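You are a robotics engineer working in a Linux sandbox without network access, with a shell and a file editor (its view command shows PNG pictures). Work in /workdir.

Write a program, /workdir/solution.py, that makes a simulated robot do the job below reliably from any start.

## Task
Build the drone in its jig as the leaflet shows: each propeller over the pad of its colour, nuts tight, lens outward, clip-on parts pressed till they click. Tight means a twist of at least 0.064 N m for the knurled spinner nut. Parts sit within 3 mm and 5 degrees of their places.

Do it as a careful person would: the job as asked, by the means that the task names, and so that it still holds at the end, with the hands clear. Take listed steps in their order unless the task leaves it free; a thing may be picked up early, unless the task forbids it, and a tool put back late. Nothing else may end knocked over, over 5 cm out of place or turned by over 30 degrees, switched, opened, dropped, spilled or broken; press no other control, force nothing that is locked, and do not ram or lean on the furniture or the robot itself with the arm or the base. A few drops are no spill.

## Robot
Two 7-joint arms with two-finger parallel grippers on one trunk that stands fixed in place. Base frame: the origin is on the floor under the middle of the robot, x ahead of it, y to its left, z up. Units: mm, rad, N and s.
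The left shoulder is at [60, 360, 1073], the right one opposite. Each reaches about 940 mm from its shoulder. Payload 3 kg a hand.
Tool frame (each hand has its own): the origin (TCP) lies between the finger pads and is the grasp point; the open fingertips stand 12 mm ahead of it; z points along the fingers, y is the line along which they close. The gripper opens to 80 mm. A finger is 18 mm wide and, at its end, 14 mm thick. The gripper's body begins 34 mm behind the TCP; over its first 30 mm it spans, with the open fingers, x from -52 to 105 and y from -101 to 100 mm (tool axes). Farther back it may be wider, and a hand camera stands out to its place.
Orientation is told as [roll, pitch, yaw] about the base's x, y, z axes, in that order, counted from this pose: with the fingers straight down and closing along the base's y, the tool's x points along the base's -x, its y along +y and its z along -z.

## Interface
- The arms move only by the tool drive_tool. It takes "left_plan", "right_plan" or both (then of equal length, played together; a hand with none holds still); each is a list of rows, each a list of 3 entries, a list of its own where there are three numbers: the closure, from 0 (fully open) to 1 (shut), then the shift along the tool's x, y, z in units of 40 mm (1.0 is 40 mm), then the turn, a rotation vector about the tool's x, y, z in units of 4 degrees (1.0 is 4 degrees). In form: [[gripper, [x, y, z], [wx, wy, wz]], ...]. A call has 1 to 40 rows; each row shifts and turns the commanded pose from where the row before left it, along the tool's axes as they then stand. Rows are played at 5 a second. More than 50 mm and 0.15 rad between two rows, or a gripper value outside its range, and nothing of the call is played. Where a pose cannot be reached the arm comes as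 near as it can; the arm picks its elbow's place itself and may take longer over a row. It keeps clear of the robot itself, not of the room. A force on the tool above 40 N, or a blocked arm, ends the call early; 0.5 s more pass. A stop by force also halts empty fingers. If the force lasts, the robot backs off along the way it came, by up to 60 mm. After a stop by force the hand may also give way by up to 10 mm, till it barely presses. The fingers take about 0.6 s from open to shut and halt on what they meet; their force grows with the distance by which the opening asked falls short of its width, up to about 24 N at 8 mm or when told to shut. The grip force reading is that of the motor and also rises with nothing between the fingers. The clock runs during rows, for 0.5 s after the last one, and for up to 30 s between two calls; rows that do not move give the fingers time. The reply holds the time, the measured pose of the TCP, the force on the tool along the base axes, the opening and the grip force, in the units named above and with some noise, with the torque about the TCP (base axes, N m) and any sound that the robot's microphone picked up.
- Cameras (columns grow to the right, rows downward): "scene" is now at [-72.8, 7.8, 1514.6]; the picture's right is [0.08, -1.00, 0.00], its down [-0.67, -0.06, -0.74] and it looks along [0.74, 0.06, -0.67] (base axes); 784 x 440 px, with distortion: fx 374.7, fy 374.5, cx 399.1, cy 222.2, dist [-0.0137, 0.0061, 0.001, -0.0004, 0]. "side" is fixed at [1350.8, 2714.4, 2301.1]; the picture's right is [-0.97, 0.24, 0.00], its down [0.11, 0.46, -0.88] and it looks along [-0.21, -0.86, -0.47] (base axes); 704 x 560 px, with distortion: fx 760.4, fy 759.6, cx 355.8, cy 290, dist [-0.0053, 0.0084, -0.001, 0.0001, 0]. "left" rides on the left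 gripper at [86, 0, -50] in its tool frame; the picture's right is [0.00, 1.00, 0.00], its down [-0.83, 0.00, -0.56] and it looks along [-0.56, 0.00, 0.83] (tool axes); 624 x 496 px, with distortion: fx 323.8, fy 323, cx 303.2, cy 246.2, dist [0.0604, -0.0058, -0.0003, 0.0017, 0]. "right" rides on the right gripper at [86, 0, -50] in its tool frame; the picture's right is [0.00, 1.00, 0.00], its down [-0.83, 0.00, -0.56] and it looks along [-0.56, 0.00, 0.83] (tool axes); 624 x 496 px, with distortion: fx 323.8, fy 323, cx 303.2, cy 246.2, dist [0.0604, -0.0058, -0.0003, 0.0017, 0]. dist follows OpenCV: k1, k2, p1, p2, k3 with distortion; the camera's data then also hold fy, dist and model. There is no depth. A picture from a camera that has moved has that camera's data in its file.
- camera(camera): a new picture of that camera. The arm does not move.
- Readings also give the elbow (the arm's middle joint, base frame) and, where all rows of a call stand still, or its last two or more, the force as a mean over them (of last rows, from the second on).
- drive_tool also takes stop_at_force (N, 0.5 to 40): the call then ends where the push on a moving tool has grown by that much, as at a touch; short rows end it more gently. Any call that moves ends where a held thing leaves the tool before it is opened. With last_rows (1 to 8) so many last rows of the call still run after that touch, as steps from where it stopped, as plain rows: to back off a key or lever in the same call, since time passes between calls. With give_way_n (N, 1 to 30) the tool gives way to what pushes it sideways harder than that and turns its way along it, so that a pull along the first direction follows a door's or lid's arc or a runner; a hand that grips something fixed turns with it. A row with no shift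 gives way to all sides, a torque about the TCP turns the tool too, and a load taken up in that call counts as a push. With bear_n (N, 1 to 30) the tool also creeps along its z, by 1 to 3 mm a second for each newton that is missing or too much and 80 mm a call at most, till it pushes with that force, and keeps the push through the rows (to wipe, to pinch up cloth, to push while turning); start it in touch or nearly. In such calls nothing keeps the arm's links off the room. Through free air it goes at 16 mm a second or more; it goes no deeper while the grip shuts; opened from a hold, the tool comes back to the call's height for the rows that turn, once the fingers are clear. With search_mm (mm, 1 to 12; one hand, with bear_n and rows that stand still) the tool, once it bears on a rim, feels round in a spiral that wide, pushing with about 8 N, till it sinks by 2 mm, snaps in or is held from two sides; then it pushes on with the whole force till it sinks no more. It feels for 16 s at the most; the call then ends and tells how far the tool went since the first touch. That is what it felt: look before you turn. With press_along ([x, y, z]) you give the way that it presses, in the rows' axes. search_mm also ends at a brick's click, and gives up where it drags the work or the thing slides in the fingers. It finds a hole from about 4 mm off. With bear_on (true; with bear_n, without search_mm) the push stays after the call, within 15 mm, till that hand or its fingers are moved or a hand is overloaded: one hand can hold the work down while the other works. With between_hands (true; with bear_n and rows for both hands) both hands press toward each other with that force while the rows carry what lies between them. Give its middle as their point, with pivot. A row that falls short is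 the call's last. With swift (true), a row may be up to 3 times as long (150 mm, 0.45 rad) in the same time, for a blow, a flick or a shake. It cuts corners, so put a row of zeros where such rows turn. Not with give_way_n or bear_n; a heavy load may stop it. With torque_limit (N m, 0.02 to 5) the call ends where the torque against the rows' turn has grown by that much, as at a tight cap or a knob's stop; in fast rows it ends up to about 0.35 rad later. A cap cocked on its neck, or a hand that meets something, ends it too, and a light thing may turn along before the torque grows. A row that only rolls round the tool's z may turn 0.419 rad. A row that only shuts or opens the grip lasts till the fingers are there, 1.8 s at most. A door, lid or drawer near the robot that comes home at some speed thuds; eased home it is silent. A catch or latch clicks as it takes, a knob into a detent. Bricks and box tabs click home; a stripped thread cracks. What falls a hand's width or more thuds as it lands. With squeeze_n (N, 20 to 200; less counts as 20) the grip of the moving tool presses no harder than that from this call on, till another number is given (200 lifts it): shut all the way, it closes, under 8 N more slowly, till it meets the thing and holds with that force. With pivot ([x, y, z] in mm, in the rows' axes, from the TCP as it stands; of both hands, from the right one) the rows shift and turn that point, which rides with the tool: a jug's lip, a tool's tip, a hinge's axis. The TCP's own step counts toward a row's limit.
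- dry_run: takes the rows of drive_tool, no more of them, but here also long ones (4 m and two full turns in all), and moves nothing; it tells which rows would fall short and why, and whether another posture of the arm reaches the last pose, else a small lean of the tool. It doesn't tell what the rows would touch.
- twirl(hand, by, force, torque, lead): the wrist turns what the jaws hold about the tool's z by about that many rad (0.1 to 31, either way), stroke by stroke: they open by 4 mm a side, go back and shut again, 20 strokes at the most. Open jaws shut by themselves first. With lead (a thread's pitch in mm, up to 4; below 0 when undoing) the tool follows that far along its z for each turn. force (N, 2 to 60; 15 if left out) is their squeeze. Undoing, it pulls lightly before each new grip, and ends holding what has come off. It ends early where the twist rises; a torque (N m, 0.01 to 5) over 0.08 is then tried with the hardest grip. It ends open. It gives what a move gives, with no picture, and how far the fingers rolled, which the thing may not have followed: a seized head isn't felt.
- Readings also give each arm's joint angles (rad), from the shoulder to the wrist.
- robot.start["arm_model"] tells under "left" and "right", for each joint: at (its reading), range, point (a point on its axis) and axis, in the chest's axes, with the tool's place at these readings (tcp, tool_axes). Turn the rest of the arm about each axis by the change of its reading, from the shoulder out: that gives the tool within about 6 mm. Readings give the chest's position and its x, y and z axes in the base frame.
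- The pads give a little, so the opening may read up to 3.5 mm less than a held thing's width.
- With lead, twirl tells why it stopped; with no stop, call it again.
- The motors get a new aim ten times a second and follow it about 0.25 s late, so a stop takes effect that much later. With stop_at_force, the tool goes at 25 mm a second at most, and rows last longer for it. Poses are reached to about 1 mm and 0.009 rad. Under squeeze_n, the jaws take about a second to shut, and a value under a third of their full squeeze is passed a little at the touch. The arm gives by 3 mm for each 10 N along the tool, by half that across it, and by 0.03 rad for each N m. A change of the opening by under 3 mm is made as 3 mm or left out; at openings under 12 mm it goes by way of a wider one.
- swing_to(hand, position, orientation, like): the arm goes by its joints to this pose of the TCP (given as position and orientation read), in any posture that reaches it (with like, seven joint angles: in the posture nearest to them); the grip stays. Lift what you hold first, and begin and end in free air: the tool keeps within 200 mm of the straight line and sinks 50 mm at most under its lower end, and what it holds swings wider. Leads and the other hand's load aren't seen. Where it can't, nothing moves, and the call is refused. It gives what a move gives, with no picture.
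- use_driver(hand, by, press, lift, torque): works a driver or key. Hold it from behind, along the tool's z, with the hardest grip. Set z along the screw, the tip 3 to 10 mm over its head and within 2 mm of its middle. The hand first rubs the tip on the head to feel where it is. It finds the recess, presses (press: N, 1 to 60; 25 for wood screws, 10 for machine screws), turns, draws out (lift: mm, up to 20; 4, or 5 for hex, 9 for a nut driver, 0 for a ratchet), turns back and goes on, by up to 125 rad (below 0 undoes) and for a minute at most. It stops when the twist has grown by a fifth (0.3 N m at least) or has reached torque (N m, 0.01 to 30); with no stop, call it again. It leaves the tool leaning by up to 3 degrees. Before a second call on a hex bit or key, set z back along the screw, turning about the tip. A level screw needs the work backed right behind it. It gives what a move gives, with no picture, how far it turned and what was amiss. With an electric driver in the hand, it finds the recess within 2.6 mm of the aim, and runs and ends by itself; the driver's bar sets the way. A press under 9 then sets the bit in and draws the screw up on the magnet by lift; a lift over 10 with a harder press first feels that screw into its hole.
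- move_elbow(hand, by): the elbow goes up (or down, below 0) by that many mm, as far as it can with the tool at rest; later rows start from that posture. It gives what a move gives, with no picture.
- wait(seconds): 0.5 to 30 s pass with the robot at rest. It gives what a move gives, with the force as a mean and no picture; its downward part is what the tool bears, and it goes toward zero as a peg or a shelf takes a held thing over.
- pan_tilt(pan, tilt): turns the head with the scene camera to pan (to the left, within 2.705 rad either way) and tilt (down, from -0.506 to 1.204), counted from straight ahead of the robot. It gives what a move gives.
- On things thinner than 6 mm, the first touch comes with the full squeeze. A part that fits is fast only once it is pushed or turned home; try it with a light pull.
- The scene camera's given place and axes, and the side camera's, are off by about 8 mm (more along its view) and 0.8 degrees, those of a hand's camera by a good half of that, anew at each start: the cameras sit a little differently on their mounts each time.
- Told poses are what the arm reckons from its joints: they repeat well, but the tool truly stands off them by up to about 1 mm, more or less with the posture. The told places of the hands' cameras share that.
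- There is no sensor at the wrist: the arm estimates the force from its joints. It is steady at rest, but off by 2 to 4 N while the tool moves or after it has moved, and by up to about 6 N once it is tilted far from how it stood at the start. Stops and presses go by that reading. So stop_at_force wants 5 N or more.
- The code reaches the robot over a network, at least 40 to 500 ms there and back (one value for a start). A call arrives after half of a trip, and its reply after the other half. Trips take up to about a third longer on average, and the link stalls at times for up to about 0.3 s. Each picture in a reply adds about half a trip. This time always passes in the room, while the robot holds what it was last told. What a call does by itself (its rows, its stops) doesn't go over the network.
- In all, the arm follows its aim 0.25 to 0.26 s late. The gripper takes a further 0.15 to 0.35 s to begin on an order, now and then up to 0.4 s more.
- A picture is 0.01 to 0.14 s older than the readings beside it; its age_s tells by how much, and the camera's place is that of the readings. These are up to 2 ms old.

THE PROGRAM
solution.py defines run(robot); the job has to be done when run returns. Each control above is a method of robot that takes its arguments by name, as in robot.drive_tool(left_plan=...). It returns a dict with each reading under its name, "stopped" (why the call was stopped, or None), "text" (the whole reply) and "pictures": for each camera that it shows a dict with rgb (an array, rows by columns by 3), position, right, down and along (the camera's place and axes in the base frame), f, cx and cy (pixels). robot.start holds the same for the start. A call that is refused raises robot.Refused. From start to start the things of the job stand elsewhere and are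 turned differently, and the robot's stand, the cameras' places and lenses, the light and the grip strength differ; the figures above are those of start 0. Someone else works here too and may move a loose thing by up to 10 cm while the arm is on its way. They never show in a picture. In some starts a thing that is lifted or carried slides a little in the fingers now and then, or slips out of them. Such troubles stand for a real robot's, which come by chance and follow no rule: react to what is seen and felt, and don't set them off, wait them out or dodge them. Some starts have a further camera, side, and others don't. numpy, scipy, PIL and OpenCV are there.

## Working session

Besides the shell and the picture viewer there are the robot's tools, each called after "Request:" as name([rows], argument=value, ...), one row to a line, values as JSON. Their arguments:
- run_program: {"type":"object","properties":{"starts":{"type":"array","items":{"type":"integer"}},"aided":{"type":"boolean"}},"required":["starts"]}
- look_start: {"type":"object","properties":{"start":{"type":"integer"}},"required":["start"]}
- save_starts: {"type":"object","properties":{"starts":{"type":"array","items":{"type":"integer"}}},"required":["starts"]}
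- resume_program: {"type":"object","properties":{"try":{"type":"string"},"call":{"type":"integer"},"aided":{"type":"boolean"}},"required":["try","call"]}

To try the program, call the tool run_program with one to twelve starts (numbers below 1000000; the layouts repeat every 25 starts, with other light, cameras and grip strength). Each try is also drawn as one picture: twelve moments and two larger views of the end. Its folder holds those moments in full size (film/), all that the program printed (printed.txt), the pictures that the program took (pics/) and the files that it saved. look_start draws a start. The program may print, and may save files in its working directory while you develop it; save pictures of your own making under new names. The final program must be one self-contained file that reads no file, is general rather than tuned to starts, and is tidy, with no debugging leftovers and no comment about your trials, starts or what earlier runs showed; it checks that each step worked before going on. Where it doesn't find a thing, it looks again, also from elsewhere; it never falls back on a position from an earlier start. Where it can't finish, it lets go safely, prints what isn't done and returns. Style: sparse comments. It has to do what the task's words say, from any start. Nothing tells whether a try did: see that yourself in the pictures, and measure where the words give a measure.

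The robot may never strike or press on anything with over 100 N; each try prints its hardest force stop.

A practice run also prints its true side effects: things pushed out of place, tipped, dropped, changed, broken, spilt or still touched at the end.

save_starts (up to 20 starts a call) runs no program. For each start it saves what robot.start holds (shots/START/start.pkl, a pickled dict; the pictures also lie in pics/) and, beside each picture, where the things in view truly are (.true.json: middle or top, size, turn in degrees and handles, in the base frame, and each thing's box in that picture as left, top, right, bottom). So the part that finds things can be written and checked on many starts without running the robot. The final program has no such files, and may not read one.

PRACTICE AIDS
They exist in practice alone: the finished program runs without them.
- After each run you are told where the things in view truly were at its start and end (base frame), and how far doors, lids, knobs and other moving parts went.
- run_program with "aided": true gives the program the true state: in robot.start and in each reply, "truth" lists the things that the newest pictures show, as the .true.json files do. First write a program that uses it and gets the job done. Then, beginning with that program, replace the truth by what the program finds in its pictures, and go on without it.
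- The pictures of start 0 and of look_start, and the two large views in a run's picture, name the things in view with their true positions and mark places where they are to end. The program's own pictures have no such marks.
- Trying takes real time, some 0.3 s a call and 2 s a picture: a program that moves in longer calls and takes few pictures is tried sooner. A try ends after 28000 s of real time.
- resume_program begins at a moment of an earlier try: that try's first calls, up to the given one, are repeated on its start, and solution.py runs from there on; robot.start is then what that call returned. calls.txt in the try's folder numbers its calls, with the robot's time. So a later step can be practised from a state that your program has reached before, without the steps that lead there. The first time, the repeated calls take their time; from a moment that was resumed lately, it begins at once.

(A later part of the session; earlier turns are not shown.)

```bash
cd /workdir && ls && wc -l src/*.py && cat dev/mk.sh && cat src/a_head.py src/b_models.py
```

```text
__pycache__
dev
old
pics
runs
shots
solution.py
src
start0
v
  207 src/a_head.py
  164 src/b_models.py
  281 src/c_vision.py
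  165 src/d_arm.py
  175 src/e_plan.py
  205 src/f_bench.py
  346 src/g_job.py
 1543 total
#!/bin/bash
# mk.sh: debug build; mk.sh final: clean build
cd /workdir; if [ "$1" = final ]; then cat src/*.py > solution.py; else cat src/*.py dev/debug.py $1 > solution.py; fi; python3 -m py_compile solution.py
"""Builds the drone in its jig as the leaflet shows.

Things are found by fitting their known shapes to the hand cameras' pictures. The far half of the
jig is out of reach of an upright hand, so parts are taken and set with the hand leaning outward.
Units: mm, N, s, and degrees unless a name says otherwise.
"""
import contextlib
import copy
import itertools
from collections import Counter
from dataclasses import dataclass

import cv2
import numpy as np
from scipy.spatial.distance import cdist
from scipy.spatial.transform import Rotation

X, Y, Z = np.eye(3)


# ---------------------------------------------------------------- poses (4 x 4 matrices)

def rigid(position=(0, 0, 0), axes=np.eye(3)):
    pose = np.eye(4)
    pose[:3, :3], pose[:3, 3] = axes, position
    return pose


def shift(x=0.0, y=0.0, z=0.0):
    return rigid((x, y, z))


def turn(x=0.0, y=0.0, z=0.0):
    return rigid(axes=Rotation.from_rotvec([x, y, z], degrees=True).as_matrix())


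def raised(pose, height):
    return shift(z=height) @ pose


def levelled(pose):
    return shift(*pose[:3, 3]) @ turn(z=yaw_of(pose))


def nudge(six):
    return shift(*six[:3]) @ turn(*six[3:])


def nudge_about(pose, six):
    """The pose shifted along, and turned in place about, the base's axes."""
    return rigid(pose[:3, 3] + six[:3], turn(*six[3:])[:3, :3] @ pose[:3, :3])


def inv(pose):
    return rigid(-pose[:3, :3].T @ pose[:3, 3], pose[:3, :3].T)


def apply(pose, points):
    return np.asarray(points) @ pose[:3, :3].T + pose[:3, 3]


def unit(v):
    return v / np.maximum(np.linalg.norm(v, axis=-1, keepdims=True), 1e-9)


def dot(a, b):
    return (a * b).sum(-1)


def wrap(angle, period=360.0):
    return np.add(angle, period / 2) % period - period / 2


def yaw_of(pose):
    return np.degrees(np.arctan2(pose[1, 0] - pose[0, 1], pose[0, 0] + pose[1, 1]))


def tilt_of(pose):
    return np.degrees(np.arccos(np.clip(pose[2, 2], -1, 1)))


def turn_between(a, b):
    return Rotation.from_matrix(a[:3, :3].T @ b[:3, :3]).as_rotvec(degrees=True)


def distance(a, b):
    return np.linalg.norm(a[:3, 3] - b[:3, 3])


# ---------------------------------------------------------------- shapes

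def loft(colour, outlines, heights, pose=np.eye(4)):
    """A convex solid through outlines at these heights."""
    return colour, [apply(pose, np.c_[ring, np.full(len(ring), z)]) for ring, z in zip(outlines, heights)]


def prism(colour, outline, z0, z1, pose=np.eye(4)):
    return loft(colour, [outline, outline], [z0, z1], pose)


def rectangle(x0, x1, y0, y1):
    return np.array([[x0, y0], [x1, y0], [x1, y1], [x0, y1]], float)


def box(colour, length, width, z0, z1, at=(0, 0), pose=np.eye(4)):
    return prism(colour, rectangle(-length / 2, length / 2, -width / 2, width / 2) + at, z0, z1, pose)


def turned(colour, profile, at=(0, 0), pose=np.eye(4)):
    """A round solid from its (radius, height) pairs."""
    radii, heights = np.transpose(profile)
    angles = np.linspace(0, 2 * np.pi, 20 if radii.max() > 4 else 12, endpoint=False)
    return loft(colour, [r * np.c_[np.cos(angles), np.sin(angles)] + at for r in radii], heights, pose)


def rod(colour, radius, z0, z1, at=(0, 0), pose=np.eye(4)):
    return turned(colour, [(radius, z0), (radius, z1)], at, pose)


class Shape:
    """Convex solids, with points along their edges and spots on the faces that have the key colour."""

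    def __init__(self, solids, key="", spacing=1.5):
        self.colours = np.array([colour for colour, _ in solids])
        self.corners = np.vstack([np.vstack(rings) for _, rings in solids])
        normals, offsets, edges, spots, self.solids, self.hulls = [], [], [], [], [], []
        first = 0
        for index, (colour, rings) in enumerate(solids):
            n, bands, base = len(rings[0]), len(rings) - 1, len(normals)
            middle = np.vstack(rings).mean(0)
            sides = [np.array([a[i - 1], a[i], b[i], b[i - 1]]) for a, b in zip(rings, rings[1:]) for i in range(n)]
            for face in sides + [rings[0], rings[-1]]:
                centre = face.mean(0)
                area = np.cross(face - centre, np.roll(face, -1, 0) - centre).sum(0)
                normal = unit(area) * np.sign(area @ (centre - middle))
                if colour == key:
                    spots += [(*p, np.linalg.norm(area) / len(face)) for p in (face + centre) / 2]
                normals.append(normal)
                offsets.append(normal @ centre)
            for k in range(bands + 1):
                for i in range(n):
                    corner, side = first + k * n, base + k * n
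                    below = side - n + i if k else base + bands * n
                    above = side + i if k < bands else base + bands * n + 1
                    edges.append((corner + (i - 1) % n, corner + i, below, above, index))
                    if k < bands:
                        edges.append((corner + i, corner + n + i, side + i, side + (i + 1) % n, index))
            radius = np.linalg.norm(np.vstack(rings) - middle, axis=1).max()
            self.solids.append((slice(base, len(normals)), middle, radius))
            self.hulls.append(np.vstack(rings))
            first += (bands + 1) * n
        self.normals, self.offsets = np.array(normals), np.array(offsets)
        self.middle = (self.corners.min(0) + self.corners.max(0)) / 2
        self.radius = np.linalg.norm(self.corners - self.middle, axis=1).max()
        spots = np.reshape(spots, (-1, 4))
        covered = np.cumsum(spots[:, 3])
        self.key = key
        self.key_spots = spots[np.searchsorted(covered, np.linspace(0.01, 0.99, 48) * covered[-1]), :3] if key else spots[:, :3]
        edges = np.array(edges)
        length = np.linalg.norm(self.corners[edges[:, 1]] - self.corners[edges[:, 0]], axis=1)
        counts = np.maximum(np.round(length / spacing), length > 0.5).astype(int)
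        self.edges = np.repeat(edges, counts, axis=0)
        self.along = np.concatenate([(np.arange(n) + 0.5) / max(n, 1) for n in counts])[:, None]
        start, end = self.corners[self.edges[:, 0]], self.corners[self.edges[:, 1]]
        self.points, self.tangents = start + self.along * (end - start), unit(end - start)

    def cast(self, eye, rays):
        """Distance along each ray to the first solid, and that solid's colour."""
        depth, colour = np.full(len(rays), np.inf), np.full(len(rays), "", dtype=self.colours.dtype)
        gaps = self.offsets - self.normals @ eye
        for (faces, middle, radius), own in zip(self.solids, self.colours):
            to = middle - eye
            near = np.flatnonzero(to @ to - (rays @ to) ** 2 < radius ** 2)
            if len(near):
                slope = rays[near] @ self.normals[faces].T
                t = gaps[faces] / np.where(abs(slope) < 1e-9, 1e-9, slope)
                enter = np.where(slope < 0, t, 0).max(1)
                hit = (enter < np.where(slope >= 0, t, np.inf).min(1)) & (enter < depth[near])
                depth[near[hit]], colour[near[hit]] = enter[hit], own
        return depth, colour

    def outline(self, eye, others=()):
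        """Indices of the edge points that show from eye, and how many would without the other bodies."""
        front = self.normals @ eye > self.offsets
        a, b = self.edges[:, 2], self.edges[:, 3]
        rim = front[a] != front[b]
        crease = front[a] & front[b] & ((self.normals[a] * self.normals[b]).sum(1) < 0.6)
        index = np.flatnonzero(rim | crease)
        sight = self.points[index] - eye
        outward = unit(np.cross(sight, self.tangents[index]))
        outward *= np.sign(((self.normals[a] + self.normals[b])[index] * outward).sum(1))[:, None]
        rays, own = unit(sight + 0.4 * outward * rim[index, None]), np.linalg.norm(sight, axis=1)
        depth, colour = self.cast(eye, rays)
        seam = rim[index] & (colour == self.colours[self.edges[index, 4]]) & (depth < own + 2)
        bare = (depth > own - 1.2) & ~seam
        return index[bare & (cast_all(others, eye, rays) > own - 1.2)], bare.sum()


def cast_all(bodies, eye, rays):
    """Distance along each ray to the first of the bodies, which are (shape, pose) pairs."""
    depth = np.full(len(rays), np.inf)
    for shape, pose in bodies:
        to = apply(pose, shape.middle) - eye
        near = np.flatnonzero(to @ to - (rays @ to) ** 2 < shape.radius ** 2)
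        if len(near):
            depth[near] = np.minimum(depth[near], shape.cast(apply(inv(pose), eye), rays[near] @ pose[:3, :3])[0])
    return depth


# ---------------------------------------------------------------- the kit (z up from each part's foot)

PADS = {"far left": ((84.6, 94.6), "teal"), "far right": ((84.6, -94.6), "orange"),
        "near right": ((-84.6, -94.6), "teal"), "near left": ((-84.6, 94.6), "orange")}
STACK_X, CAMERA_X, BATTERY_X, ANTENNA_X, POST_PITCH = -15.9, -65.7, 49.8, 96.7, 15.2
TABLE, MAT, JIG_TOP = -37.0, -34.0, -32.0
LEAFLET_WIDTH, LEAFLET_LEAN = 412, turn(y=25)
NUT_RISE, NUT_LEAD = 4.7, 0.8


def walls(length, width, thickness, height, x):
    return ([box("grey", thickness, width, 0, height, (x + s * (length - thickness) / 2, 0)) for s in (1, -1)]
            + [box("grey", length, thickness, 0, height, (x, s * (width - thickness) / 2)) for s in (1, -1)])


def bore(radius, z, at=(0, 0)):
    return rod("hole", radius, z, z + 0.05, at)


def frame_shape():
    """The drone's frame: z = 0 is the top of its plate, the nose points along -x."""
    solids = [prism("black", rectangle(-81.5, 105.3, -26.75, 26.75), -3.5, 0), rod("brass", 3, 0, 7.9, (ANTENNA_X, 0))]
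    for (x, y), colour in PADS.values():
        outward = turn(z=np.degrees(np.arctan2(y, x)))
        solids += [prism("black", rectangle(32, np.hypot(x, y) - 16.5, -6.85, 6.85), -4.1, -0.4, outward),
                   rod(colour, 17.4, -5.2, 0.2, (x, y)),
                   turned("steel", [(2.4, 0.2), (2.4, 33.6), (1.5, 36.2)], (x, y)),
                   rod("brass", 1.45, 0, 22.5, (STACK_X + POST_PITCH * np.sign(x), POST_PITCH * np.sign(y)))]
    return Shape(solids + walls(67.9, 41, 2.6, 8.4, BATTERY_X) + walls(26, 26, 2.8, 5.5, CAMERA_X), spacing=2)


def jig_shape():
    cups = [box("white", 20, 20, JIG_TOP, -16, at) for at in itertools.product((55, -55), (62, -62))]
    tabs = [box("steel", 34, 34, TABLE, -28, (0, y)) for y in (101, -101)]
    return Shape([box("white", 158, 178, TABLE, JIG_TOP)] + cups + tabs, spacing=20)


def board_shape(colour):
    solids = [box(colour, 37.9, 37.9, 3.3, 4.8), box("black", 10.2, 10.2, 4.8, 5.6)]
    for side in range(4):
        corner = apply(turn(z=90 * side), (POST_PITCH, POST_PITCH, 0))[:2]
        solids += [rod("grommet", 4.1, 0, 7.8, corner), bore(1.75, 7.8, corner),
                   box("white", 4.1, 14, 4.8, 7.1, (16.9, 0), turn(z=90 * side))]
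    return Shape(solids, colour)


def camera_shape():
    lens = rod("black", 5.8, 9.2, 18.5, pose=shift(z=13.4) @ turn(y=-90))
    return Shape([box("blue", 18.4, 18.4, 0, 20.5), lens], "blue")


def canopy_shape():
    foot = rectangle(-23.6, 23.6, -23.6, 23.6)
    return Shape([loft("white", [foot, foot, 0.71 * foot], [0, 24.5, 33]), rod("black", 2.9, 33, 37.5)], "white")


def battery_shape():
    bands = [box("black", 8.7, 33.3, 27, 27.05, (x, 0)) for x in (25.5, -25.5)]
    return Shape([box("yellow", 59.7, 33.3, 0, 27), bore(6.3, 27)] + bands, "yellow")


def propeller_shape(colour, hand):
    stations = [(6, 3.6, 2.85), (18, 7.6, 3.4), (36, 8.6, 2.6), (54.6, 6.1, 1.35), (63.3, 2.0, 0.45)]
    rings = [np.array([(x * half, y, 5.2 - hand * x * rise + z) for x, z in rectangle(-1, 1, -0.4, 0.4)])
             for y, half, rise in stations]
    blades = [(colour, [apply(side, inner), apply(side, outer)])
              for side in (turn(), turn(z=180)) for inner, outer in zip(rings, rings[1:])]
    return Shape([rod(colour, 7, 0, 9.5), bore(2.9, 9.5)] + blades, colour)


def nut_shape():
    cone = turned("steel", [(7.75, 12.1), (6.85, 15), (5.1, 18), (2.1, 21)])
    return Shape([rod("steel", 7.85, 0, 12.1), cone], "steel", 1.2)


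def finger_shape(opening):
    tip = np.array([(8.65, -5.2), (8.65, 9.7), (6, 12), (-6, 12), (-8.65, 9.7), (-8.65, -5.2)])
    sideways = np.eye(4)[[0, 2, 1, 3]]
    solids = []
    for side in (1, -1):
        pose = np.diag([1, side, 1, 1]) @ shift(y=opening / 2)
        solids += [prism("pad", tip, 0, 9.35, pose @ sideways), prism("white", tip, 9.35, 14.1, pose @ sideways),
                   loft("white", [rectangle(-9.5, 9.5, 18.5, 27), rectangle(-8.65, 8.65, 8.1, 15.4)], [-23, -5.2], pose),
                   prism("white", rectangle(-10.5, 10.5, 12, 28), -38, -23, pose)]
    return Shape(solids)


ROUND = tuple(range(0, 360, 10))


@dataclass
class Grip:
    """A way to hold a part: floors are heights of the fingers' lowest corner over its foot, sides are the
    directions that the hand may lean toward, and backs move the fingers against that direction."""
    width: float
    opening: float
    floors: tuple
    sides: tuple = ROUND
    backs: tuple = (0,)
    cost: float = 0


@dataclass
class Part:
    """period: the turn after which it looks the same (0 if round); pin: its foot's height over the mat."""
    shape: Shape
    period: float
    grips: list
    clicks: bool = False
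    pin: float = 0

    @property
    def height(self):
        return self.shape.corners[:, 2].max()


FRAME, JIG, PIN = frame_shape(), jig_shape(), Shape([rod("steel", 5, 0, 16)])
LEAFLET = Shape([box("white", 4, LEAFLET_WIDTH + 20, 0, 295, pose=LEAFLET_LEAN)], spacing=20)
SQUARE, LENGTHWISE = (0, 90, 180, 270), (0, 180)
BOARD_GRIPS = [Grip(38, 52, (2,), SQUARE)]
HUB_GRIPS = [Grip(14, 32, (2,), (90, 270)), Grip(14, 44, (2,), (68, 112, 248, 292), cost=2),
             Grip(14, 54, (2,), (45, 135, 225, 315), cost=4)]
PARTS = {
    "power board": Part(board_shape("purple"), 90, BOARD_GRIPS),
    "flight board": Part(board_shape("green"), 90, BOARD_GRIPS),
    "nose camera": Part(camera_shape(), 360, [Grip(18.5, 36, (8.5,), LENGTHWISE)], clicks=True),
    "canopy": Part(canopy_shape(), 90, [Grip(47, 60, (10, 14), SQUARE), Grip(5.8, 24, (33.5,), cost=8)], clicks=True),
    "battery": Part(battery_shape(), 180, [Grip(33.5, 48, (11, 15, 19), LENGTHWISE, (0, 10, 20))], clicks=True),
    "motor": Part(Shape([rod("black", 13.5, 0, 4), rod("red", 13.65, 4, 18.8), bore(2.75, 18.8)], "red"), 0,
                  [Grip(27.3, 42, (4, 9))]),
    "orange propeller": Part(propeller_shape("orange", 1), 180, HUB_GRIPS, pin=7.8),
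    "teal propeller": Part(propeller_shape("teal", -1), 180, HUB_GRIPS, pin=7.8),
    "nut": Part(nut_shape(), 0, [Grip(15.7, 28, (2.5,))]),
    "puck": Part(Shape([rod("black", 12.9, 0, 11.8)], "black"), 0, [Grip(25.8, 40, (2.5,))], clicks=True),
    "antenna": Part(Shape([rod("brass", 5.9, 0, 11.8), rod("black", 2.4, 11.8, 49.8), rod("red", 7.9, 49.8, 63)], "red"),
                    0, [Grip(15.8, 32, (46,))], clicks=True),
}


@dataclass(eq=False)
class Step:
    """seat: the part's place in the frame's axes; entry: how far over it the part meets its guides."""
    name: str
    kind: str
    seat: np.ndarray
    entry: float
    spins: bool = False


MOTORS = [Step(f"{pad} motor", "motor", shift(*at, 0.2), 36, True) for pad, (at, _) in PADS.items()]
PROPELLERS = [Step(f"{pad} propeller", f"{colour} propeller", shift(*at, 19), 17.2, True) for pad, (at, colour) in PADS.items()]
NUTS = [Step(f"{pad} nut", "nut", shift(*at, 28.5), 7.7, True) for pad, (at, _) in PADS.items()]
STEPS = [
    Step("power board", "power board", shift(STACK_X), 22.5),
    Step("flight board", "flight board", shift(STACK_X, 0, 8), 14.5),
    Step("nose camera", "nose camera", shift(CAMERA_X), 5.5),
    Step("canopy", "canopy", shift(STACK_X), 23),
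    Step("battery", "battery", shift(BATTERY_X), 8.4),
    *MOTORS, *PROPELLERS, *NUTS,
    Step("antenna", "antenna", shift(ANTENNA_X), 7.9, True),
    Step("puck", "puck", shift(STACK_X, 0, 33), 4.5, True),
]
```

```bash
cd /workdir && cat src/c_vision.py
```

```text
# ---------------------------------------------------------------- pictures

TOLD_CAMERA = rigid((86, 0, -50), np.array([[0, -0.8274, -0.5617], [1, 0, 0], [0, -0.5617, 0.8274]]))

# hue, how far it may be off, range of saturation, range of brightness
COLOURS = {"orange": (26, 14, 0.42, 2, 0.25, 2), "teal": (185, 17, 0.42, 2, 0.2, 2), "yellow": (52, 14, 0.38, 2, 0.35, 2),
           "red": (0, 16, 0.45, 2, 0.12, 2), "blue": (220, 20, 0.42, 2, 0.15, 2), "purple": (268, 32, 0.16, 2, 0.15, 2),
           "green": (105, 45, 0.22, 2, 0.12, 2), "white": (0, 999, -1, 0.22, 0.55, 2), "black": (0, 999, -1, 0.45, -1, 0.36),
           "steel": (0, 999, -1, 0.26, 0.2, 2)}


class View:
    """A hand camera's picture, with the tool's pose and the opening it was taken at."""

    def __init__(self, picture, tool, opening, mount):
        self.tool, self.camera = tool, tool @ mount
        self.fingers = finger_shape(opening), self.tool
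        self.focal = np.array([picture["f"], picture.get("fy", picture["f"])])
        self.centre = np.array([picture["cx"], picture["cy"]])
        self.dist = np.array(picture.get("dist", np.zeros(5)), float)
        self.rgb = picture["rgb"][:, :, :3].astype(np.float32)
        self.size = np.array(self.rgb.shape[1::-1])
        self.smooth = cv2.GaussianBlur(self.rgb, (0, 0), 0.6)
        self.maps = {}

    def remounted(self, mount):
        view = copy.copy(self)
        view.camera = self.tool @ mount
        return view

    def structure(self, blur):
        """Products of the colour gradients (xx, xy, yy) at each pixel."""
        if blur not in self.maps:
            gy, gx = np.gradient(cv2.GaussianBlur(self.rgb, (0, 0), blur) * blur, axis=(0, 1))
            self.maps[blur] = np.dstack([(a * b).sum(2) for a, b in ((gx, gx), (gx, gy), (gy, gy))])
        return self.maps[blur]

    def likeness(self, colour):
        if colour not in self.maps:
            hue, off, s0, s1, v0, v1 = COLOURS[colour]
            h, s, v = cv2.split(cv2.cvtColor(self.smooth / 255, cv2.COLOR_RGB2HSV))
            margins = (off - abs(wrap(h - hue))) / 10, np.minimum(s - s0, s1 - s) / 0.12, np.minimum(v - v0, v1 - v) / 0.12
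            self.maps[colour] = np.prod(np.clip(0.5 + np.array(margins), 0, 1), axis=0)
        return self.maps[colour]

    def project(self, points):
        local = apply(inv(self.camera), points)
        x, y = (np.clip(local[..., i] / np.maximum(local[..., 2], 1.0), -1.6, 1.6) for i in (0, 1))
        k1, k2, p1, p2, k3 = self.dist
        r2 = x * x + y * y
        radial = 1 + r2 * (k1 + r2 * (k2 + r2 * k3))
        bent = np.stack([x * radial + 2 * p1 * x * y + p2 * (r2 + 2 * x * x),
                         y * radial + p1 * (r2 + 2 * y * y) + 2 * p2 * x * y], -1)
        return bent * self.focal + self.centre

    def rays(self, pixels):
        flat = cv2.undistortPoints(((pixels - self.centre) / self.focal)[:, None], np.eye(3), self.dist)[:, 0]
        return unit(np.c_[flat, np.ones(len(flat))]) @ self.camera[:3, :3].T

    def shows(self, pixels, margin=3):
        return ((pixels > margin) & (pixels < self.size - 1 - margin)).all(-1)

    def sees(self, points, others):
        """Which points lie in the picture with nothing in front of them."""
        sight = points - self.camera[:3, 3]
        free = cast_all([*others, self.fingers], self.camera[:3, 3], unit(sight)) > np.linalg.norm(sight, axis=1) - 0.3
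        return free & self.shows(self.project(points))

    def outline(self, shape, pose, others, margin=3):
        """The shape's edge points that show, their directions, and the share of them that nothing hides."""
        back = inv(pose)
        index, whole = shape.outline(apply(back, self.camera[:3, 3]), [(s, back @ p) for s, p in [*others, self.fingers]])
        index = index[self.shows(self.project(apply(pose, shape.points[index])), margin)]
        return shape.points[index], shape.tangents[index], len(index) / max(whole, 1)


def sample(image, pixels):
    count = pixels.size // 2
    rows = np.zeros((count // 500 + 1, 500, 2), np.float32)
    rows.reshape(-1, 2)[:count] = pixels.reshape(-1, 2)
    values = cv2.remap(image, rows, None, cv2.INTER_LINEAR, borderMode=cv2.BORDER_REPLICATE)
    return values.reshape(-1, *image.shape[2:])[:count].reshape(pixels.shape[:-1] + image.shape[2:])


class Match:
    """The picture's edges next to a shape's outline."""

    def __init__(self, view, shape, pose, others, reach):
        self.points, tangents, _ = view.outline(shape, pose, others, reach + 2)
        pixels = view.project(apply(pose, self.points))
        tangent = unit(view.project(apply(pose, self.points + 0.1 * tangents)) - pixels)
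        self.normal = tangent[:, ::-1] * [-1, 1]
        self.found, self.weight = pixels, np.zeros(len(pixels))
        if len(pixels) == 0:
            return
        steps = np.arange(-reach - 1, reach + 1.01, 0.5)
        line = pixels[:, None] + steps[None, :, None] * self.normal[:, None]
        profile = sum(sample(view.smooth, line + s * tangent[:, None]) for s in (-1.2, 0, 1.2)) / 3
        slope = np.linalg.norm(profile[:, 2:] - profile[:, :-2], axis=2)
        low, mid, high = slope[:, :-2], slope[:, 1:-1], slope[:, 2:]
        steps = steps[2:-2]
        merit = np.sqrt(mid) * ((mid >= low) & (mid > high)) * np.exp(-0.7 * (steps / reach) ** 2)
        rows, best = np.arange(len(pixels)), merit.argmax(1)
        low, mid, high = low[rows, best], mid[rows, best], high[rows, best]
        fine = np.clip(0.25 * (high - low) / np.maximum(2 * mid - low - high, 1e-3), -0.25, 0.25)
        self.found = pixels + (steps[best] + fine)[:, None] * self.normal
        self.weight = np.clip((mid - 4) / 14, 0, 1) * (merit[rows, best] > 0)

    def errors(self, view, pose):
        return ((view.project(apply(pose, self.points)) - self.found) * self.normal).sum(1)


def refine(scene, spread, reaches=(4, 3, 2), start=0):
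    """Fits the numbers of scene(numbers) -> [(view, shape, pose, other bodies)], each expected at 0 with the given
    spread. Returns them and the share of the outlines that lies on the pictures' edges."""
    spread = np.asarray(spread, float)
    numbers = np.zeros(len(spread)) + start
    for reach in reaches:
        matches = [Match(*sight, reach) for sight in scene(numbers)]
        weight = np.concatenate([m.weight for m in matches])
        if len(weight) < 12:
            return numbers, 0.0

        def errors(values):
            return np.concatenate([m.errors(view, pose) for m, (view, _, pose, _) in zip(matches, scene(values))])

        error = errors(numbers)
        slopes = np.array([(errors(numbers + 0.01 * e) - error) / 0.01 for e in np.eye(len(spread))]).T
        step = np.zeros(len(spread))
        for scale in np.geomspace(reach / 2, reach / 5, 6):
            w = 0.25 * weight / (1 + ((error + slopes @ step) / scale) ** 2) ** 2
            step = -np.linalg.solve((slopes.T * w) @ slopes + np.diag(spread ** -2),
                                    (slopes.T * w) @ error + numbers / spread ** 2)
        numbers = numbers + step
    return numbers, float(np.mean((abs(errors(numbers)) < 1.0) * (weight > 0.15)))


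def grid(*axes):
    return np.stack(np.meshgrid(*axes, indexing="ij"), -1).reshape(-1, len(axes))


def span(half, step):
    count = int(np.ceil(half / step))
    return np.arange(-count, count + 1) * step


def sweep(view, shape, pose, others, offsets, blur=1.0, most=150):
    """How well outline and colour agree with the picture, with the shape shifted by each offset (base axes)."""
    points, tangents, shown = view.outline(shape, pose, others)
    if len(points) < 8 or shown < 0.15:
        return np.zeros(len(offsets))
    thin = slice(None, None, 1 + len(points) // most)
    points, ahead = apply(pose, points[thin]), apply(pose, points[thin] + 0.1 * tangents[thin])
    tx, ty = unit(view.project(ahead) - view.project(points)).T
    xx, xy, yy = np.moveaxis(sample(view.structure(blur), view.project(points + offsets[:, None])), -1, 0)
    along = xx * tx * tx + 2 * xy * tx * ty + yy * ty * ty
    across = np.sqrt(np.maximum(xx + yy - 3 * along, 0))
    score = (across / (across + 6)).mean(1)
    spots = apply(pose, shape.key_spots)
    spots = spots[view.sees(spots, [*others, (shape, pose)])]
    if len(spots) > 2:
        score *= 0.2 + 0.8 * sample(view.likeness(shape.key), view.project(spots + offsets[:, None])).mean(1)
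    return score


def locate(view, shape, poses, others, offsets, spread, blur=1.0):
    """The best of the poses, shifted by the best offset and refined; spread is along and about the base's axes.
    Returns it with its score."""
    scores = np.array([sweep(view, shape, pose, others, offsets, blur) for pose in poses])
    which, where = np.unravel_index(scores.argmax(), scores.shape)
    rough = shift(*offsets[where]) @ poses[which]
    numbers, share = refine(lambda numbers: [(view, shape, nudge_about(rough, numbers), others)], spread)
    pose = nudge_about(rough, numbers)
    return pose, share * sweep(view, shape, pose, others, np.zeros((1, 3)))[0]


def search(view, shape, rests, places, others):
    """Where the shape shows, lying in one of its rests on one of the places: [(score, pose)], best first."""
    height = np.mean([apply(rest, shape.key_spots)[:, 2].mean() for rest in rests])
    middles = places + height * Z
    tinted = cv2.dilate(view.likeness(shape.key), np.ones((9, 9)))
    edged = cv2.dilate(view.structure(1.6)[..., ::2].sum(2), np.ones((31, 31)))
    pixels = view.project(middles)
    keep = np.flatnonzero(view.shows(pixels) & (sample(tinted, pixels) > 0.5) & (sample(edged, pixels) > 20))
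    places = places[keep[view.sees(middles[keep], others)]]
    tiles, seeds = places[:, :2] // 50 @ [1000, 1], []
    for tile in np.unique(tiles):
        own = places[tiles == tile]
        middle = own.mean(0)
        for rest in rests:
            scores = sweep(view, shape, shift(*middle) @ rest, others, own - middle, 1.6, 60)
            seeds.append((scores.max(), shift(*own[scores.argmax()]) @ rest))
    found = []
    for _, seed in apart([s for s in seeds if s[0] > 0.2], shape, 12)[:8]:
        pose, score = locate(view, shape, [seed], others, grid(span(3, 1), span(3, 1), [0]), [2, 2, 1, 0.1, 0.1, 4])
        found.append((score * min(1, 1.5 * view.outline(shape, pose, others)[2]), pose))
    return apart(found, shape, 12)


def apart(scored, shape, gap):
    """The best of (score, pose) pairs, less those within gap of a better one."""
    kept = []
    for score, pose in sorted(scored, key=lambda pair: -pair[0]):
        if all(np.linalg.norm(apply(pose, shape.middle) - apply(other, shape.middle)) > gap for _, other in kept):
            kept.append((score, pose))
    return kept


def blobs(view, colour):
    """Rays to the largest roundish patches of a colour."""
    _, _, stats, middles = cv2.connectedComponentsWithStats((view.likeness(colour) > 0.5).astype(np.uint8))
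    width, height, area = stats[:, 2:].T
    keep = np.flatnonzero((area > 60) & (area > 0.4 * np.maximum(width, height) ** 2) & (width < view.size[0] / 3))
    keep = keep[np.argsort(-area[keep])][:6]
    return view.rays(middles[keep]) if len(keep) else np.zeros((0, 3))


def find_frame(view):
    """The frame's pose from three of its coloured pads, or None."""
    eye, rays, guesses = view.camera[:3, 3], {colour: blobs(view, colour) for colour in ("orange", "teal")}, []
    for pads in itertools.combinations(PADS.values(), 3):
        model = np.array([complex(*at) for at, _ in pads])
        for three in itertools.product(*(rays[colour][rays[colour][:, 2] < -0.2] for _, colour in pads)):
            seen = np.array([complex(*(ray[:2] / -ray[2])) for ray in three])
            if seen.std() > 0.02:
                factor, origin = np.polyfit(seen, model, 1)
                miss, drop = abs(factor * seen + origin - model).max(), abs(factor)
                foot = -origin / factor * drop
                guesses.append((miss, shift(*eye) @ shift(foot.real, foot.imag, -drop) @ turn(z=-np.angle(factor, True))))
    fits = [locate(view, FRAME, [pose], [], grid(span(4, 2), span(4, 2), span(6, 3)), [3, 3, 5, 0.7, 0.7, 2], 1.6)
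            for miss, pose in sorted(guesses, key=lambda pair: pair[0])[:8] if miss < 9]
    pose, score = max(fits, key=lambda pair: pair[1], default=(None, 0))
    return pose if score > 0.25 else None


def find_leaflet(views, frame):
    """The leaflet's pose behind the frame, from its white rim against what lies round it."""
    half = LEAFLET_WIDTH / 2
    rim = np.array([(y, 0, 0, 1) for y in np.arange(8 - half, half, 16)]
                   + [(s * half, z, -s, 0) for s in (1, -1) for z in np.arange(8, 130, 12)])
    inner, outer = (apply(LEAFLET_LEAN, np.c_[np.zeros(len(rim)), rim[:, :2] + d * rim[:, 2:]]) for d in (5, -6))
    whites = []
    for view in views:
        white = cv2.GaussianBlur(view.rgb.min(2) / 255, (0, 0), 1.5)
        shape, tool = view.fingers
        for corners in np.split(view.project(apply(tool, shape.corners)), 2):
            cv2.fillConvexPoly(white, cv2.convexHull(corners.astype(np.int32)), np.nan)
        white[[0, -1]] = white[:, [0, -1]] = np.nan
        whites.append(white)
    places = apply(frame, grid(np.arange(90, 330, 4), span(320, 8), [TABLE]))
    best = []
    for yaw in yaw_of(frame) + span(24, 2):
        score = 0
        for view, white in zip(views, whites):
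            a, b = (sample(white, view.project(places[:, None] + apply(turn(z=yaw), side))) for side in (inner, outer))
            score = score + np.nansum(np.clip(a - b, -0.25, 0.25), axis=1)
        best.append((score.max(), shift(*places[score.argmax()]) @ turn(z=yaw)))
    score, pose = max(best, key=lambda pair: pair[0])
    return pose if score > 4 else None


def fit_fingers(view):
    """The camera's mount, roughly, from where the fingers show."""
    shape, tool = view.fingers
    bare = view.remounted(TOLD_CAMERA)
    bare.fingers = shape, shift(z=1e4)
    pose, _ = locate(bare, shape, [tool], [], grid(*[span(16, 1.5)] * 3), [2, 2, 2, 0.1, 0.1, 0.1], 2.0)
    return inv(pose) @ bare.camera


def calibrate(views, mount, frame):
    """The camera's mount and the frame's pose that suit all views of the frame and the fingers."""
    def scene(numbers):
        placed = [view.remounted(mount @ nudge(numbers[:6])) for view in views]
        return ([(view, FRAME, nudge_about(frame, numbers[6:]), []) for view in placed]
                + [(view, *view.fingers, []) for view in placed[:2]])

    numbers, share = refine(scene, [3, 3, 3, 0.7, 0.7, 0.7, 5, 5, 5, 0.1, 0.1, 2], (9, 7, 5, 4, 3, 2, 2))
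    return mount @ nudge(numbers[:6]), nudge_about(frame, numbers[6:]), share
```

```bash
cd /workdir && cat src/d_arm.py src/e_plan.py
```

```text
# ---------------------------------------------------------------- arms

DOWN = rigid(axes=np.diag([-1.0, 1, -1]))
PAD_MIDDLE, FINGERTIP = 3.4, 12.0
UPPER_ARM, FOREARM, MOST_STRETCH, LEAST_BEND, MOST_TWIST = 326.6, 392.8, 706, 13, 100
STILL = [[0, 0, 0], [0, 0, 0]]


class Trouble(Exception):
    """Something went wrong that a new look and a new try may mend."""


def lean(azimuth, tilt):
    """The tool's turn with its fingers leaning toward the azimuth and its camera on that side."""
    return turn(z=azimuth) @ turn(y=-tilt) @ turn(z=180) @ DOWN


def pinch(floor, tilt, back=0.0):
    """The tool, leaning toward x, with the pads round the z axis and their lowest corner at the floor."""
    height = floor + 8.6 * np.cos(np.radians(tilt)) + 9 * np.sin(np.radians(tilt))
    return shift(-back, 0, height) @ lean(0, tilt) @ shift(z=-PAD_MIDDLE)


class Posture:
    """How an arm with its elbow up stands for each of the tool's poses."""

    def __init__(self, sign, poses):
        shoulder, z = np.array([60, 360 * sign, 1073]), poses[:, :3, 2]
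        crossing = poses[:, :3, 3] - 207 * z
        forearm = unit(crossing - shoulder - 200 * Z)
        for _ in range(5):
            across = unit(forearm - dot(forearm, z)[:, None] * z)
            wrist = crossing - 88 * across
            self.stretch, line = np.linalg.norm(wrist - shoulder, axis=1), unit(wrist - shoulder)
            cosine = (self.stretch ** 2 + FOREARM ** 2 - UPPER_ARM ** 2) / (2 * self.stretch * FOREARM)
            dip = np.arccos(np.clip(cosine, -1, 1))[:, None] + np.radians(12.1)
            forearm = np.cos(dip) * line - np.sin(dip) * unit(Z - line[:, 2:] * line)
        x, sideways = poses[:, :3, 0], unit(np.cross(forearm, z))
        self.outward = unit(line * [1, 1, 0])
        self.bend = np.degrees(np.arccos(dot(forearm, z)))
        self.roll = wrap(sign * np.degrees(np.arctan2(dot(np.cross(across, x), z), -dot(across, x))) + 60) - 60
        tilt = np.degrees(np.arccos(np.clip(-z[:, 2], -1, 1)))
        self.spare_roll = np.minimum(self.roll + 206 + 0.55 * tilt, 105 - self.roll)
        self.twist = np.degrees(np.arccos(np.clip(dot(sideways, unit(np.cross(Z, forearm))), -1, 1)))
        self.spare = np.min([MOST_STRETCH - self.stretch, 1.5 * (self.bend - LEAST_BEND), 2 * self.spare_roll,
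                             0.6 * (MOST_TWIST - self.twist)], axis=0)
        self.joints = np.stack([crossing + 70 * z, crossing, wrist, wrist + 70 * sideways, wrist - 70 * sideways], 1)


class Arm:
    """Keeps track of the commanded pose (aim), which is what the rows act on."""

    def __init__(self, robot, side):
        self.robot, self.side, self.sign = robot, side, 1 if side == "left" else -1
        self.reply, self.clicks = robot.start, 0
        self.mount, self.closure, self.load = TOLD_CAMERA, 0.0, None
        self.aim = self.pose

    def read(self, name):
        return np.array(self.reply[f"{self.side}_{name}"], float)

    @property
    def pose(self):
        axes = Rotation.from_euler("xyz", self.read("orientation")).as_matrix()
        return rigid(self.read("position"), axes) @ DOWN

    @property
    def width(self):
        return float(self.read("grip_width"))

    @property
    def holds(self):
        return self.load is not None and self.width > max(self.load.grip.width - 6, 2)

    @property
    def lag(self):
        """How far the tool stays over its aim."""
        return self.pose[2, 3] - self.aim[2, 3]

    def look(self):
        return View(self.robot.camera(camera=self.side)["pictures"][self.side], self.pose, self.width, self.mount)

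    def rows(self, poses, step=40):
        rows = []
        for pose in poses:
            spin, way = turn_between(self.aim, pose), (pose - self.aim)[:3, 3]
            only_rolls = np.abs([*spin[:2], *(way @ pose[:3, :2])]).max() < 1e-6
            count = int(max(np.linalg.norm(way) / step, np.linalg.norm(spin) / (23.9 if only_rolls else 8.5))) + 1
            for i in range(count):
                axes = (self.aim @ turn(*spin * i / count))[:3, :3]
                rows.append([self.closure, (way @ axes / count / 40).tolist(), (spin / count / 4).tolist()])
            self.aim = pose
        return rows

    def jaw_row(self, opening):
        self.closure = float(np.clip(1 - opening / 80, 0, 1))
        return [[self.closure, *STILL]]

    def drive(self, rows, **options):
        """Plays the rows and tells whether they all ran."""
        for first in range(0, len(rows), 40):
            self.reply = self.robot.drive_tool(**{f"{self.side}_plan": rows[first:first + 40]}, **options)
            self.clicks += any(word in str(self.reply.get("heard")) for word in ("snap", "click"))
            if self.reply["stopped"]:
                self.aim = self.pose
                return False
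        return True

    def resync(self):
        """Draws the aim toward the measured pose; only where nothing pushes on the tool."""
        pose = self.pose
        share = 1.0 if distance(pose, self.aim) > 1.8 else 0.35
        self.aim = nudge_about(self.aim, [*share * (pose - self.aim)[:3, 3], 0, 0, 0])
        self.aim = self.aim @ turn(*share * turn_between(self.aim, pose))

    def move(self, *poses, step=40, **options):
        """A move through free air that has to arrive."""
        for path in (poses, poses[-1:]):
            if not self.drive(self.rows(path, step) + [[self.closure, *STILL]], **options):
                raise Trouble(f"the {self.side} arm was stopped: {self.reply['stopped']}")
            miss = distance(self.pose, poses[-1]) + 1.5 * np.linalg.norm(turn_between(self.pose, poses[-1]))
            self.resync()
            if miss < 4:
                return
            if miss > 40:
                break
            self.aim = self.pose
        self.aim = self.pose
        raise Trouble(f"the {self.side} arm fell {miss:.0f} mm short")

    def push(self, pose, step=3, **options):
        """A move that may meet something."""
        return self.drive(self.rows([pose], step), **options)

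    def relax(self):
        self.push(self.pose)

    def grip(self, opening):
        self.drive(self.jaw_row(opening))
        if opening > 0:
            self.aim = self.pose

    def route(self, start, goal):
        """Poses from start to goal that keep the arm within its reach and the last joint off its stops."""
        def swung(z):
            swing = unit(np.cross(start[:3, 2], z)) * np.arccos(np.clip(z @ start[:3, 2], -1, 1))[..., None]
            return Rotation.from_rotvec(swing).as_matrix() @ start[:3, :3]

        ends = Posture(self.sign, np.array([start, goal]))
        twist, needed = turn_between(rigid(axes=swung(goal[:3, 2])), goal)[2], self.sign * (ends.roll[0] - ends.roll[1])
        twist = needed + wrap(twist - needed)
        angle = np.hypot(twist, np.degrees(np.linalg.norm((goal - start)[:3, 2])))
        share = np.linspace(0, 1, int(max(distance(start, goal) / 36, angle / 7.8)) + 2)[:, None]
        poses = start + share[:, None] * (goal - start)
        for _ in range(15):
            poses[:, :3, 2] = unit(poses[:, :3, 2])
            posture = Posture(self.sign, poses)
            over = posture.stretch - max(MOST_STRETCH - 4, *ends.stretch)
            straight = posture.bend < min(LEAST_BEND + 4, *ends.bend) - 0.01
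            poses[:, :3, 3] -= np.maximum(over, 0)[:, None] * posture.outward
            poses[:, :3, 2] -= 0.035 * straight[:, None] * posture.outward
        poses[:, :3, :3] = swung(unit(poses[:, :3, 2])) @ Rotation.from_euler("z", share * twist, True).as_matrix()
        return poses


# ---------------------------------------------------------------- keeping clear

STRAINED = 100
TILTS = (0, 8, 15, 21, 27, 32, 37, 41, 45)


def underside(x0, x1, y0, y1, z0, z1, spacing):
    """Points on those faces of a box in the tool's axes that may face down."""
    points = grid(*(np.linspace(a, b, int((b - a) / spacing) + 2) for a, b in ((x0, x1), (y0, y1), (z0, z1))))
    return points[(points[:, 0] == x0) | (points[:, 2] == z1)]


HAND = np.vstack([underside(-20, 20, -101, 101, -100, -34, 9), underside(-52, -20, -17, 17, -85, -48, 8),
                  underside(20, 106, -22, 22, -80, -34, 9)])
JOINT_RADIUS = 62
JOINT = JOINT_RADIUS * unit(underside(-1, 1, -1, 1, -1, 0, 0.4) * [1, 1, -1] - [0, 0, 0.4])


def finger_points(width, opening):
    """The room that the fingers take between holding this width and standing this far open."""
    inner, outer = (width / 2 + 3 if width else 0), opening / 2
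    half = np.vstack([underside(-9, 9, inner, outer + 14, -5, 12, 3), underside(-9, 9, inner + 6, outer + 21, -14, -5, 4),
                      underside(-10, 10, inner + 9, outer + 28, -34, -14, 5)])
    return np.vstack([half, half * [1, -1, 1]])


def placed(poses, points):
    return points @ poses[:, :3, :3].transpose(0, 2, 1) + poses[:, None, :3, 3]


class Relief:
    """The height of everything on the bench on a 2 mm grid, grown sideways by several margins."""

    def __init__(self, frame, bodies):
        self.origin, self.grown = frame[:2, 3] - [400, 640], {}
        heights = np.full((400, 640), frame[2, 3] + TABLE, np.float32)
        for shape, pose in bodies:
            normals = shape.normals @ pose[:3, :3].T
            offsets = shape.offsets + normals @ pose[:3, 3]
            for (faces, _, _), hull in zip(shape.solids, shape.hulls):
                corners = apply(pose, hull)
                cells = np.transpose(self.cells(corners))
                low, high = cells.min(0), cells.max(0) + 1
                mask = np.zeros(high - low, np.uint8)
                cv2.fillConvexPoly(mask, cv2.convexHull((cells - low)[:, ::-1].astype(np.int32)), 1)
                inside = np.argwhere(mask) + low
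                upper = normals[faces][:, 2] > 0.2
                normal, offset = normals[faces][upper], offsets[faces][upper]
                roofs = (offset - (self.origin + 2 * inside) @ normal[:, :2].T + np.hypot(*normal[:, :2].T)) / normal[:, 2]
                np.maximum.at(heights, tuple(inside.T), roofs.min(1, initial=corners[:, 2].max()))
        self.grown[0] = heights

    def cells(self, points):
        cells = np.clip(np.rint((points[..., :2] - self.origin) / 2).astype(int), 0, [399, 639])
        return cells[..., 0], cells[..., 1]

    def height(self, cells, margin=0):
        if margin not in self.grown:
            disc = cv2.getStructuringElement(cv2.MORPH_ELLIPSE, (margin + 1, margin + 1))
            self.grown[margin] = cv2.dilate(self.grown[0], disc)
        return self.grown[margin][cells]

    def gap(self, points, margin):
        return (points[..., 2] - self.height(self.cells(points), margin)).min(-1)

    def room(self, points, margins, gain=1):
        """About how far each set of points stays from everything; gain makes a gap in height count for more."""
        cells = self.cells(points)
        return np.max([np.minimum(m, gain * (points[..., 2] - self.height(cells, m)).min(-1)) for m in margins], axis=0)


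def hand_points(poses, joints):
    return np.concatenate([placed(poses, HAND), (joints[:, :, None] + JOINT).reshape(len(poses), -1, 3)], axis=1)


def effort(arm, relief, poses, fingers):
    """A cost for each pose of the tool: over STRAINED near a limit, endless beyond it."""
    posture, cost = Posture(arm.sign, poses), np.full(len(poses), np.inf)
    near = np.flatnonzero(posture.spare > -6)
    if len(near):
        tips = relief.room(placed(poses[near], fingers), (2, 4, 8), 3)
        body = relief.room(hand_points(poses[near], posture.joints[near]), (6, 12, 20))
        spare, tilt = posture.spare[near], np.degrees(np.arccos(np.clip(-poses[near, 2, 2], -1, 1)))
        own = (12 / np.maximum(tips, 1) + 36 / np.maximum(body, 1) + np.maximum(16 - spare, 0) / 6 + 0.05 * tilt
               + 0.006 * abs(posture.roll[near] + 170) + STRAINED * ((spare < 0) | (tips < 2) | (body < 4)))
        cost[near] = np.where((tips > -1) & (body > 1), own, np.inf)
    return cost


@dataclass(eq=False)
class Thing:
    kind: str
    pose: np.ndarray
    score: float = 1.0

    @property
    def part(self):
        return PARTS[self.kind]


@dataclass
class Carry:
    """grasp: the tool in the thing's axes as it lies; hold: the same once the fingers have shut."""
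    cost: float
    arm: Arm = None
    thing: Thing = None
    grip: Grip = None
    grasp: np.ndarray = None
    hold: np.ndarray = None
    target: np.ndarray = None


def plan_carry(arms, thing, relief, targets, costs, spins):
    """The best way for one arm to take the thing and set it down in one of the target poses."""
    best = Carry(np.inf)
    for arm, grip in itertools.product(arms, thing.part.grips):
        fingers, sides = finger_points(grip.width, grip.opening), np.array([turn(z=side) for side in grip.sides])
        for floor, back, tilt in itertools.product(grip.floors, grip.backs, TILTS):
            extra = grip.cost + 0.1 * (floor - grip.floors[0]) + 0.08 * back
            grasps = sides @ pinch(floor, tilt, back)
            taking = effort(arm, relief, thing.pose @ grasps, fingers) + extra
            if taking.min() >= best.cost:
                continue
            holds = (turn(z=thing.part.grips[0].sides[0]) @ pinch(floor, tilt, back))[None] if spins else grasps
            setting = effort(arm, relief, (targets @ holds[:, None]).reshape(-1, 4, 4), fingers).reshape(len(holds), -1)
            total = taking[:, None] + setting + costs
            side, target = np.unravel_index(total.argmin(), total.shape)
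            if total.min() < best.cost:
                best = Carry(total.min(), arm, thing, grip, grasps[side], holds[0 if spins else side], targets[target])
    return best


def plan_strokes(arms, relief, seat, grip):
    """The arm, tilt and falling azimuths with which a nut is screwed down soonest."""
    azimuths, fingers, plans = np.arange(360, 0, -4), finger_points(grip.width, grip.opening), []
    turns = np.array([seat @ turn(z=azimuth) for azimuth in azimuths])
    for arm, tilt in itertools.product(arms, range(0, 47, 2)):
        free = effort(arm, relief, turns @ pinch(grip.floors[0], tilt), fingers) < STRAINED
        runs = [int(np.argmin(np.roll(free, -first))) for first in range(len(free))]
        first, per_row = int(np.argmax(runs)), 8.4 if tilt else 23.8
        window = min(4 * (runs[first] - 1), 12 * per_row)
        if window >= 20:
            rows, middle = int(np.ceil(window / per_row)), azimuths[first] - 2 * (runs[first] - 1)
            plans.append((window / (0.4 * rows + 2.6), arm, tilt, middle + np.linspace(window, -window, rows + 1) / 2))
    if not plans:
        raise Trouble("no room to turn the nut")
    return max(plans, key=lambda plan: plan[0])[1:]


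def plan_sweep(arms, relief, propeller, angle):
    """The arm and the poses with which shut fingertips push a blade round by this angle."""
    plans = []
    bearings = np.linspace(-14 * np.sign(angle), angle, int(abs(angle) / 6) + 4)
    for arm, blade, azimuth, tilt in itertools.product(arms, (90, 270), ROUND[::3], TILTS[:7]):
        slant, axes = np.radians(tilt), lean(azimuth, tilt)
        section = apply(turn(z=azimuth), grid([-8.65 / np.cos(slant), 8.65 / np.cos(slant)], [-14.5, 14.5], [0]))
        poses = []
        for bearing in bearings:
            blade_axes = propeller @ turn(z=blade + bearing)
            behind = -np.sign(angle) * (7.4 + (section @ blade_axes[:3, 1]).max())
            depth = (4.5 + 8.65 * np.sin(slant)) / np.cos(slant)
            poses.append(shift(*apply(blade_axes, (42, behind, 5))) @ axes @ shift(z=depth - FINGERTIP))
        plans.append((effort(arm, relief, np.array(poses[::2]), finger_points(0, 0)).max() + 0.1 * tilt, arm, poses))
    cost, arm, poses = min(plans, key=lambda plan: plan[0])
    return (arm, poses) if cost < STRAINED else (None, None)


def separation(arm, poses, other):
    """How far the hand and wrist at each pose stay from those of the other arm."""
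    own = np.concatenate([placed(poses, HAND[::6]), Posture(arm.sign, poses).joints], axis=1)
    theirs = np.vstack([apply(other.aim, HAND[::6]), Posture(other.sign, other.aim[None]).joints[0]])
    radii = np.r_[np.full(len(HAND[::6]), 10), np.full(5, JOINT_RADIUS)]
    return np.array([(cdist(points, theirs) - radii - radii[:, None]).min() for points in own])
```

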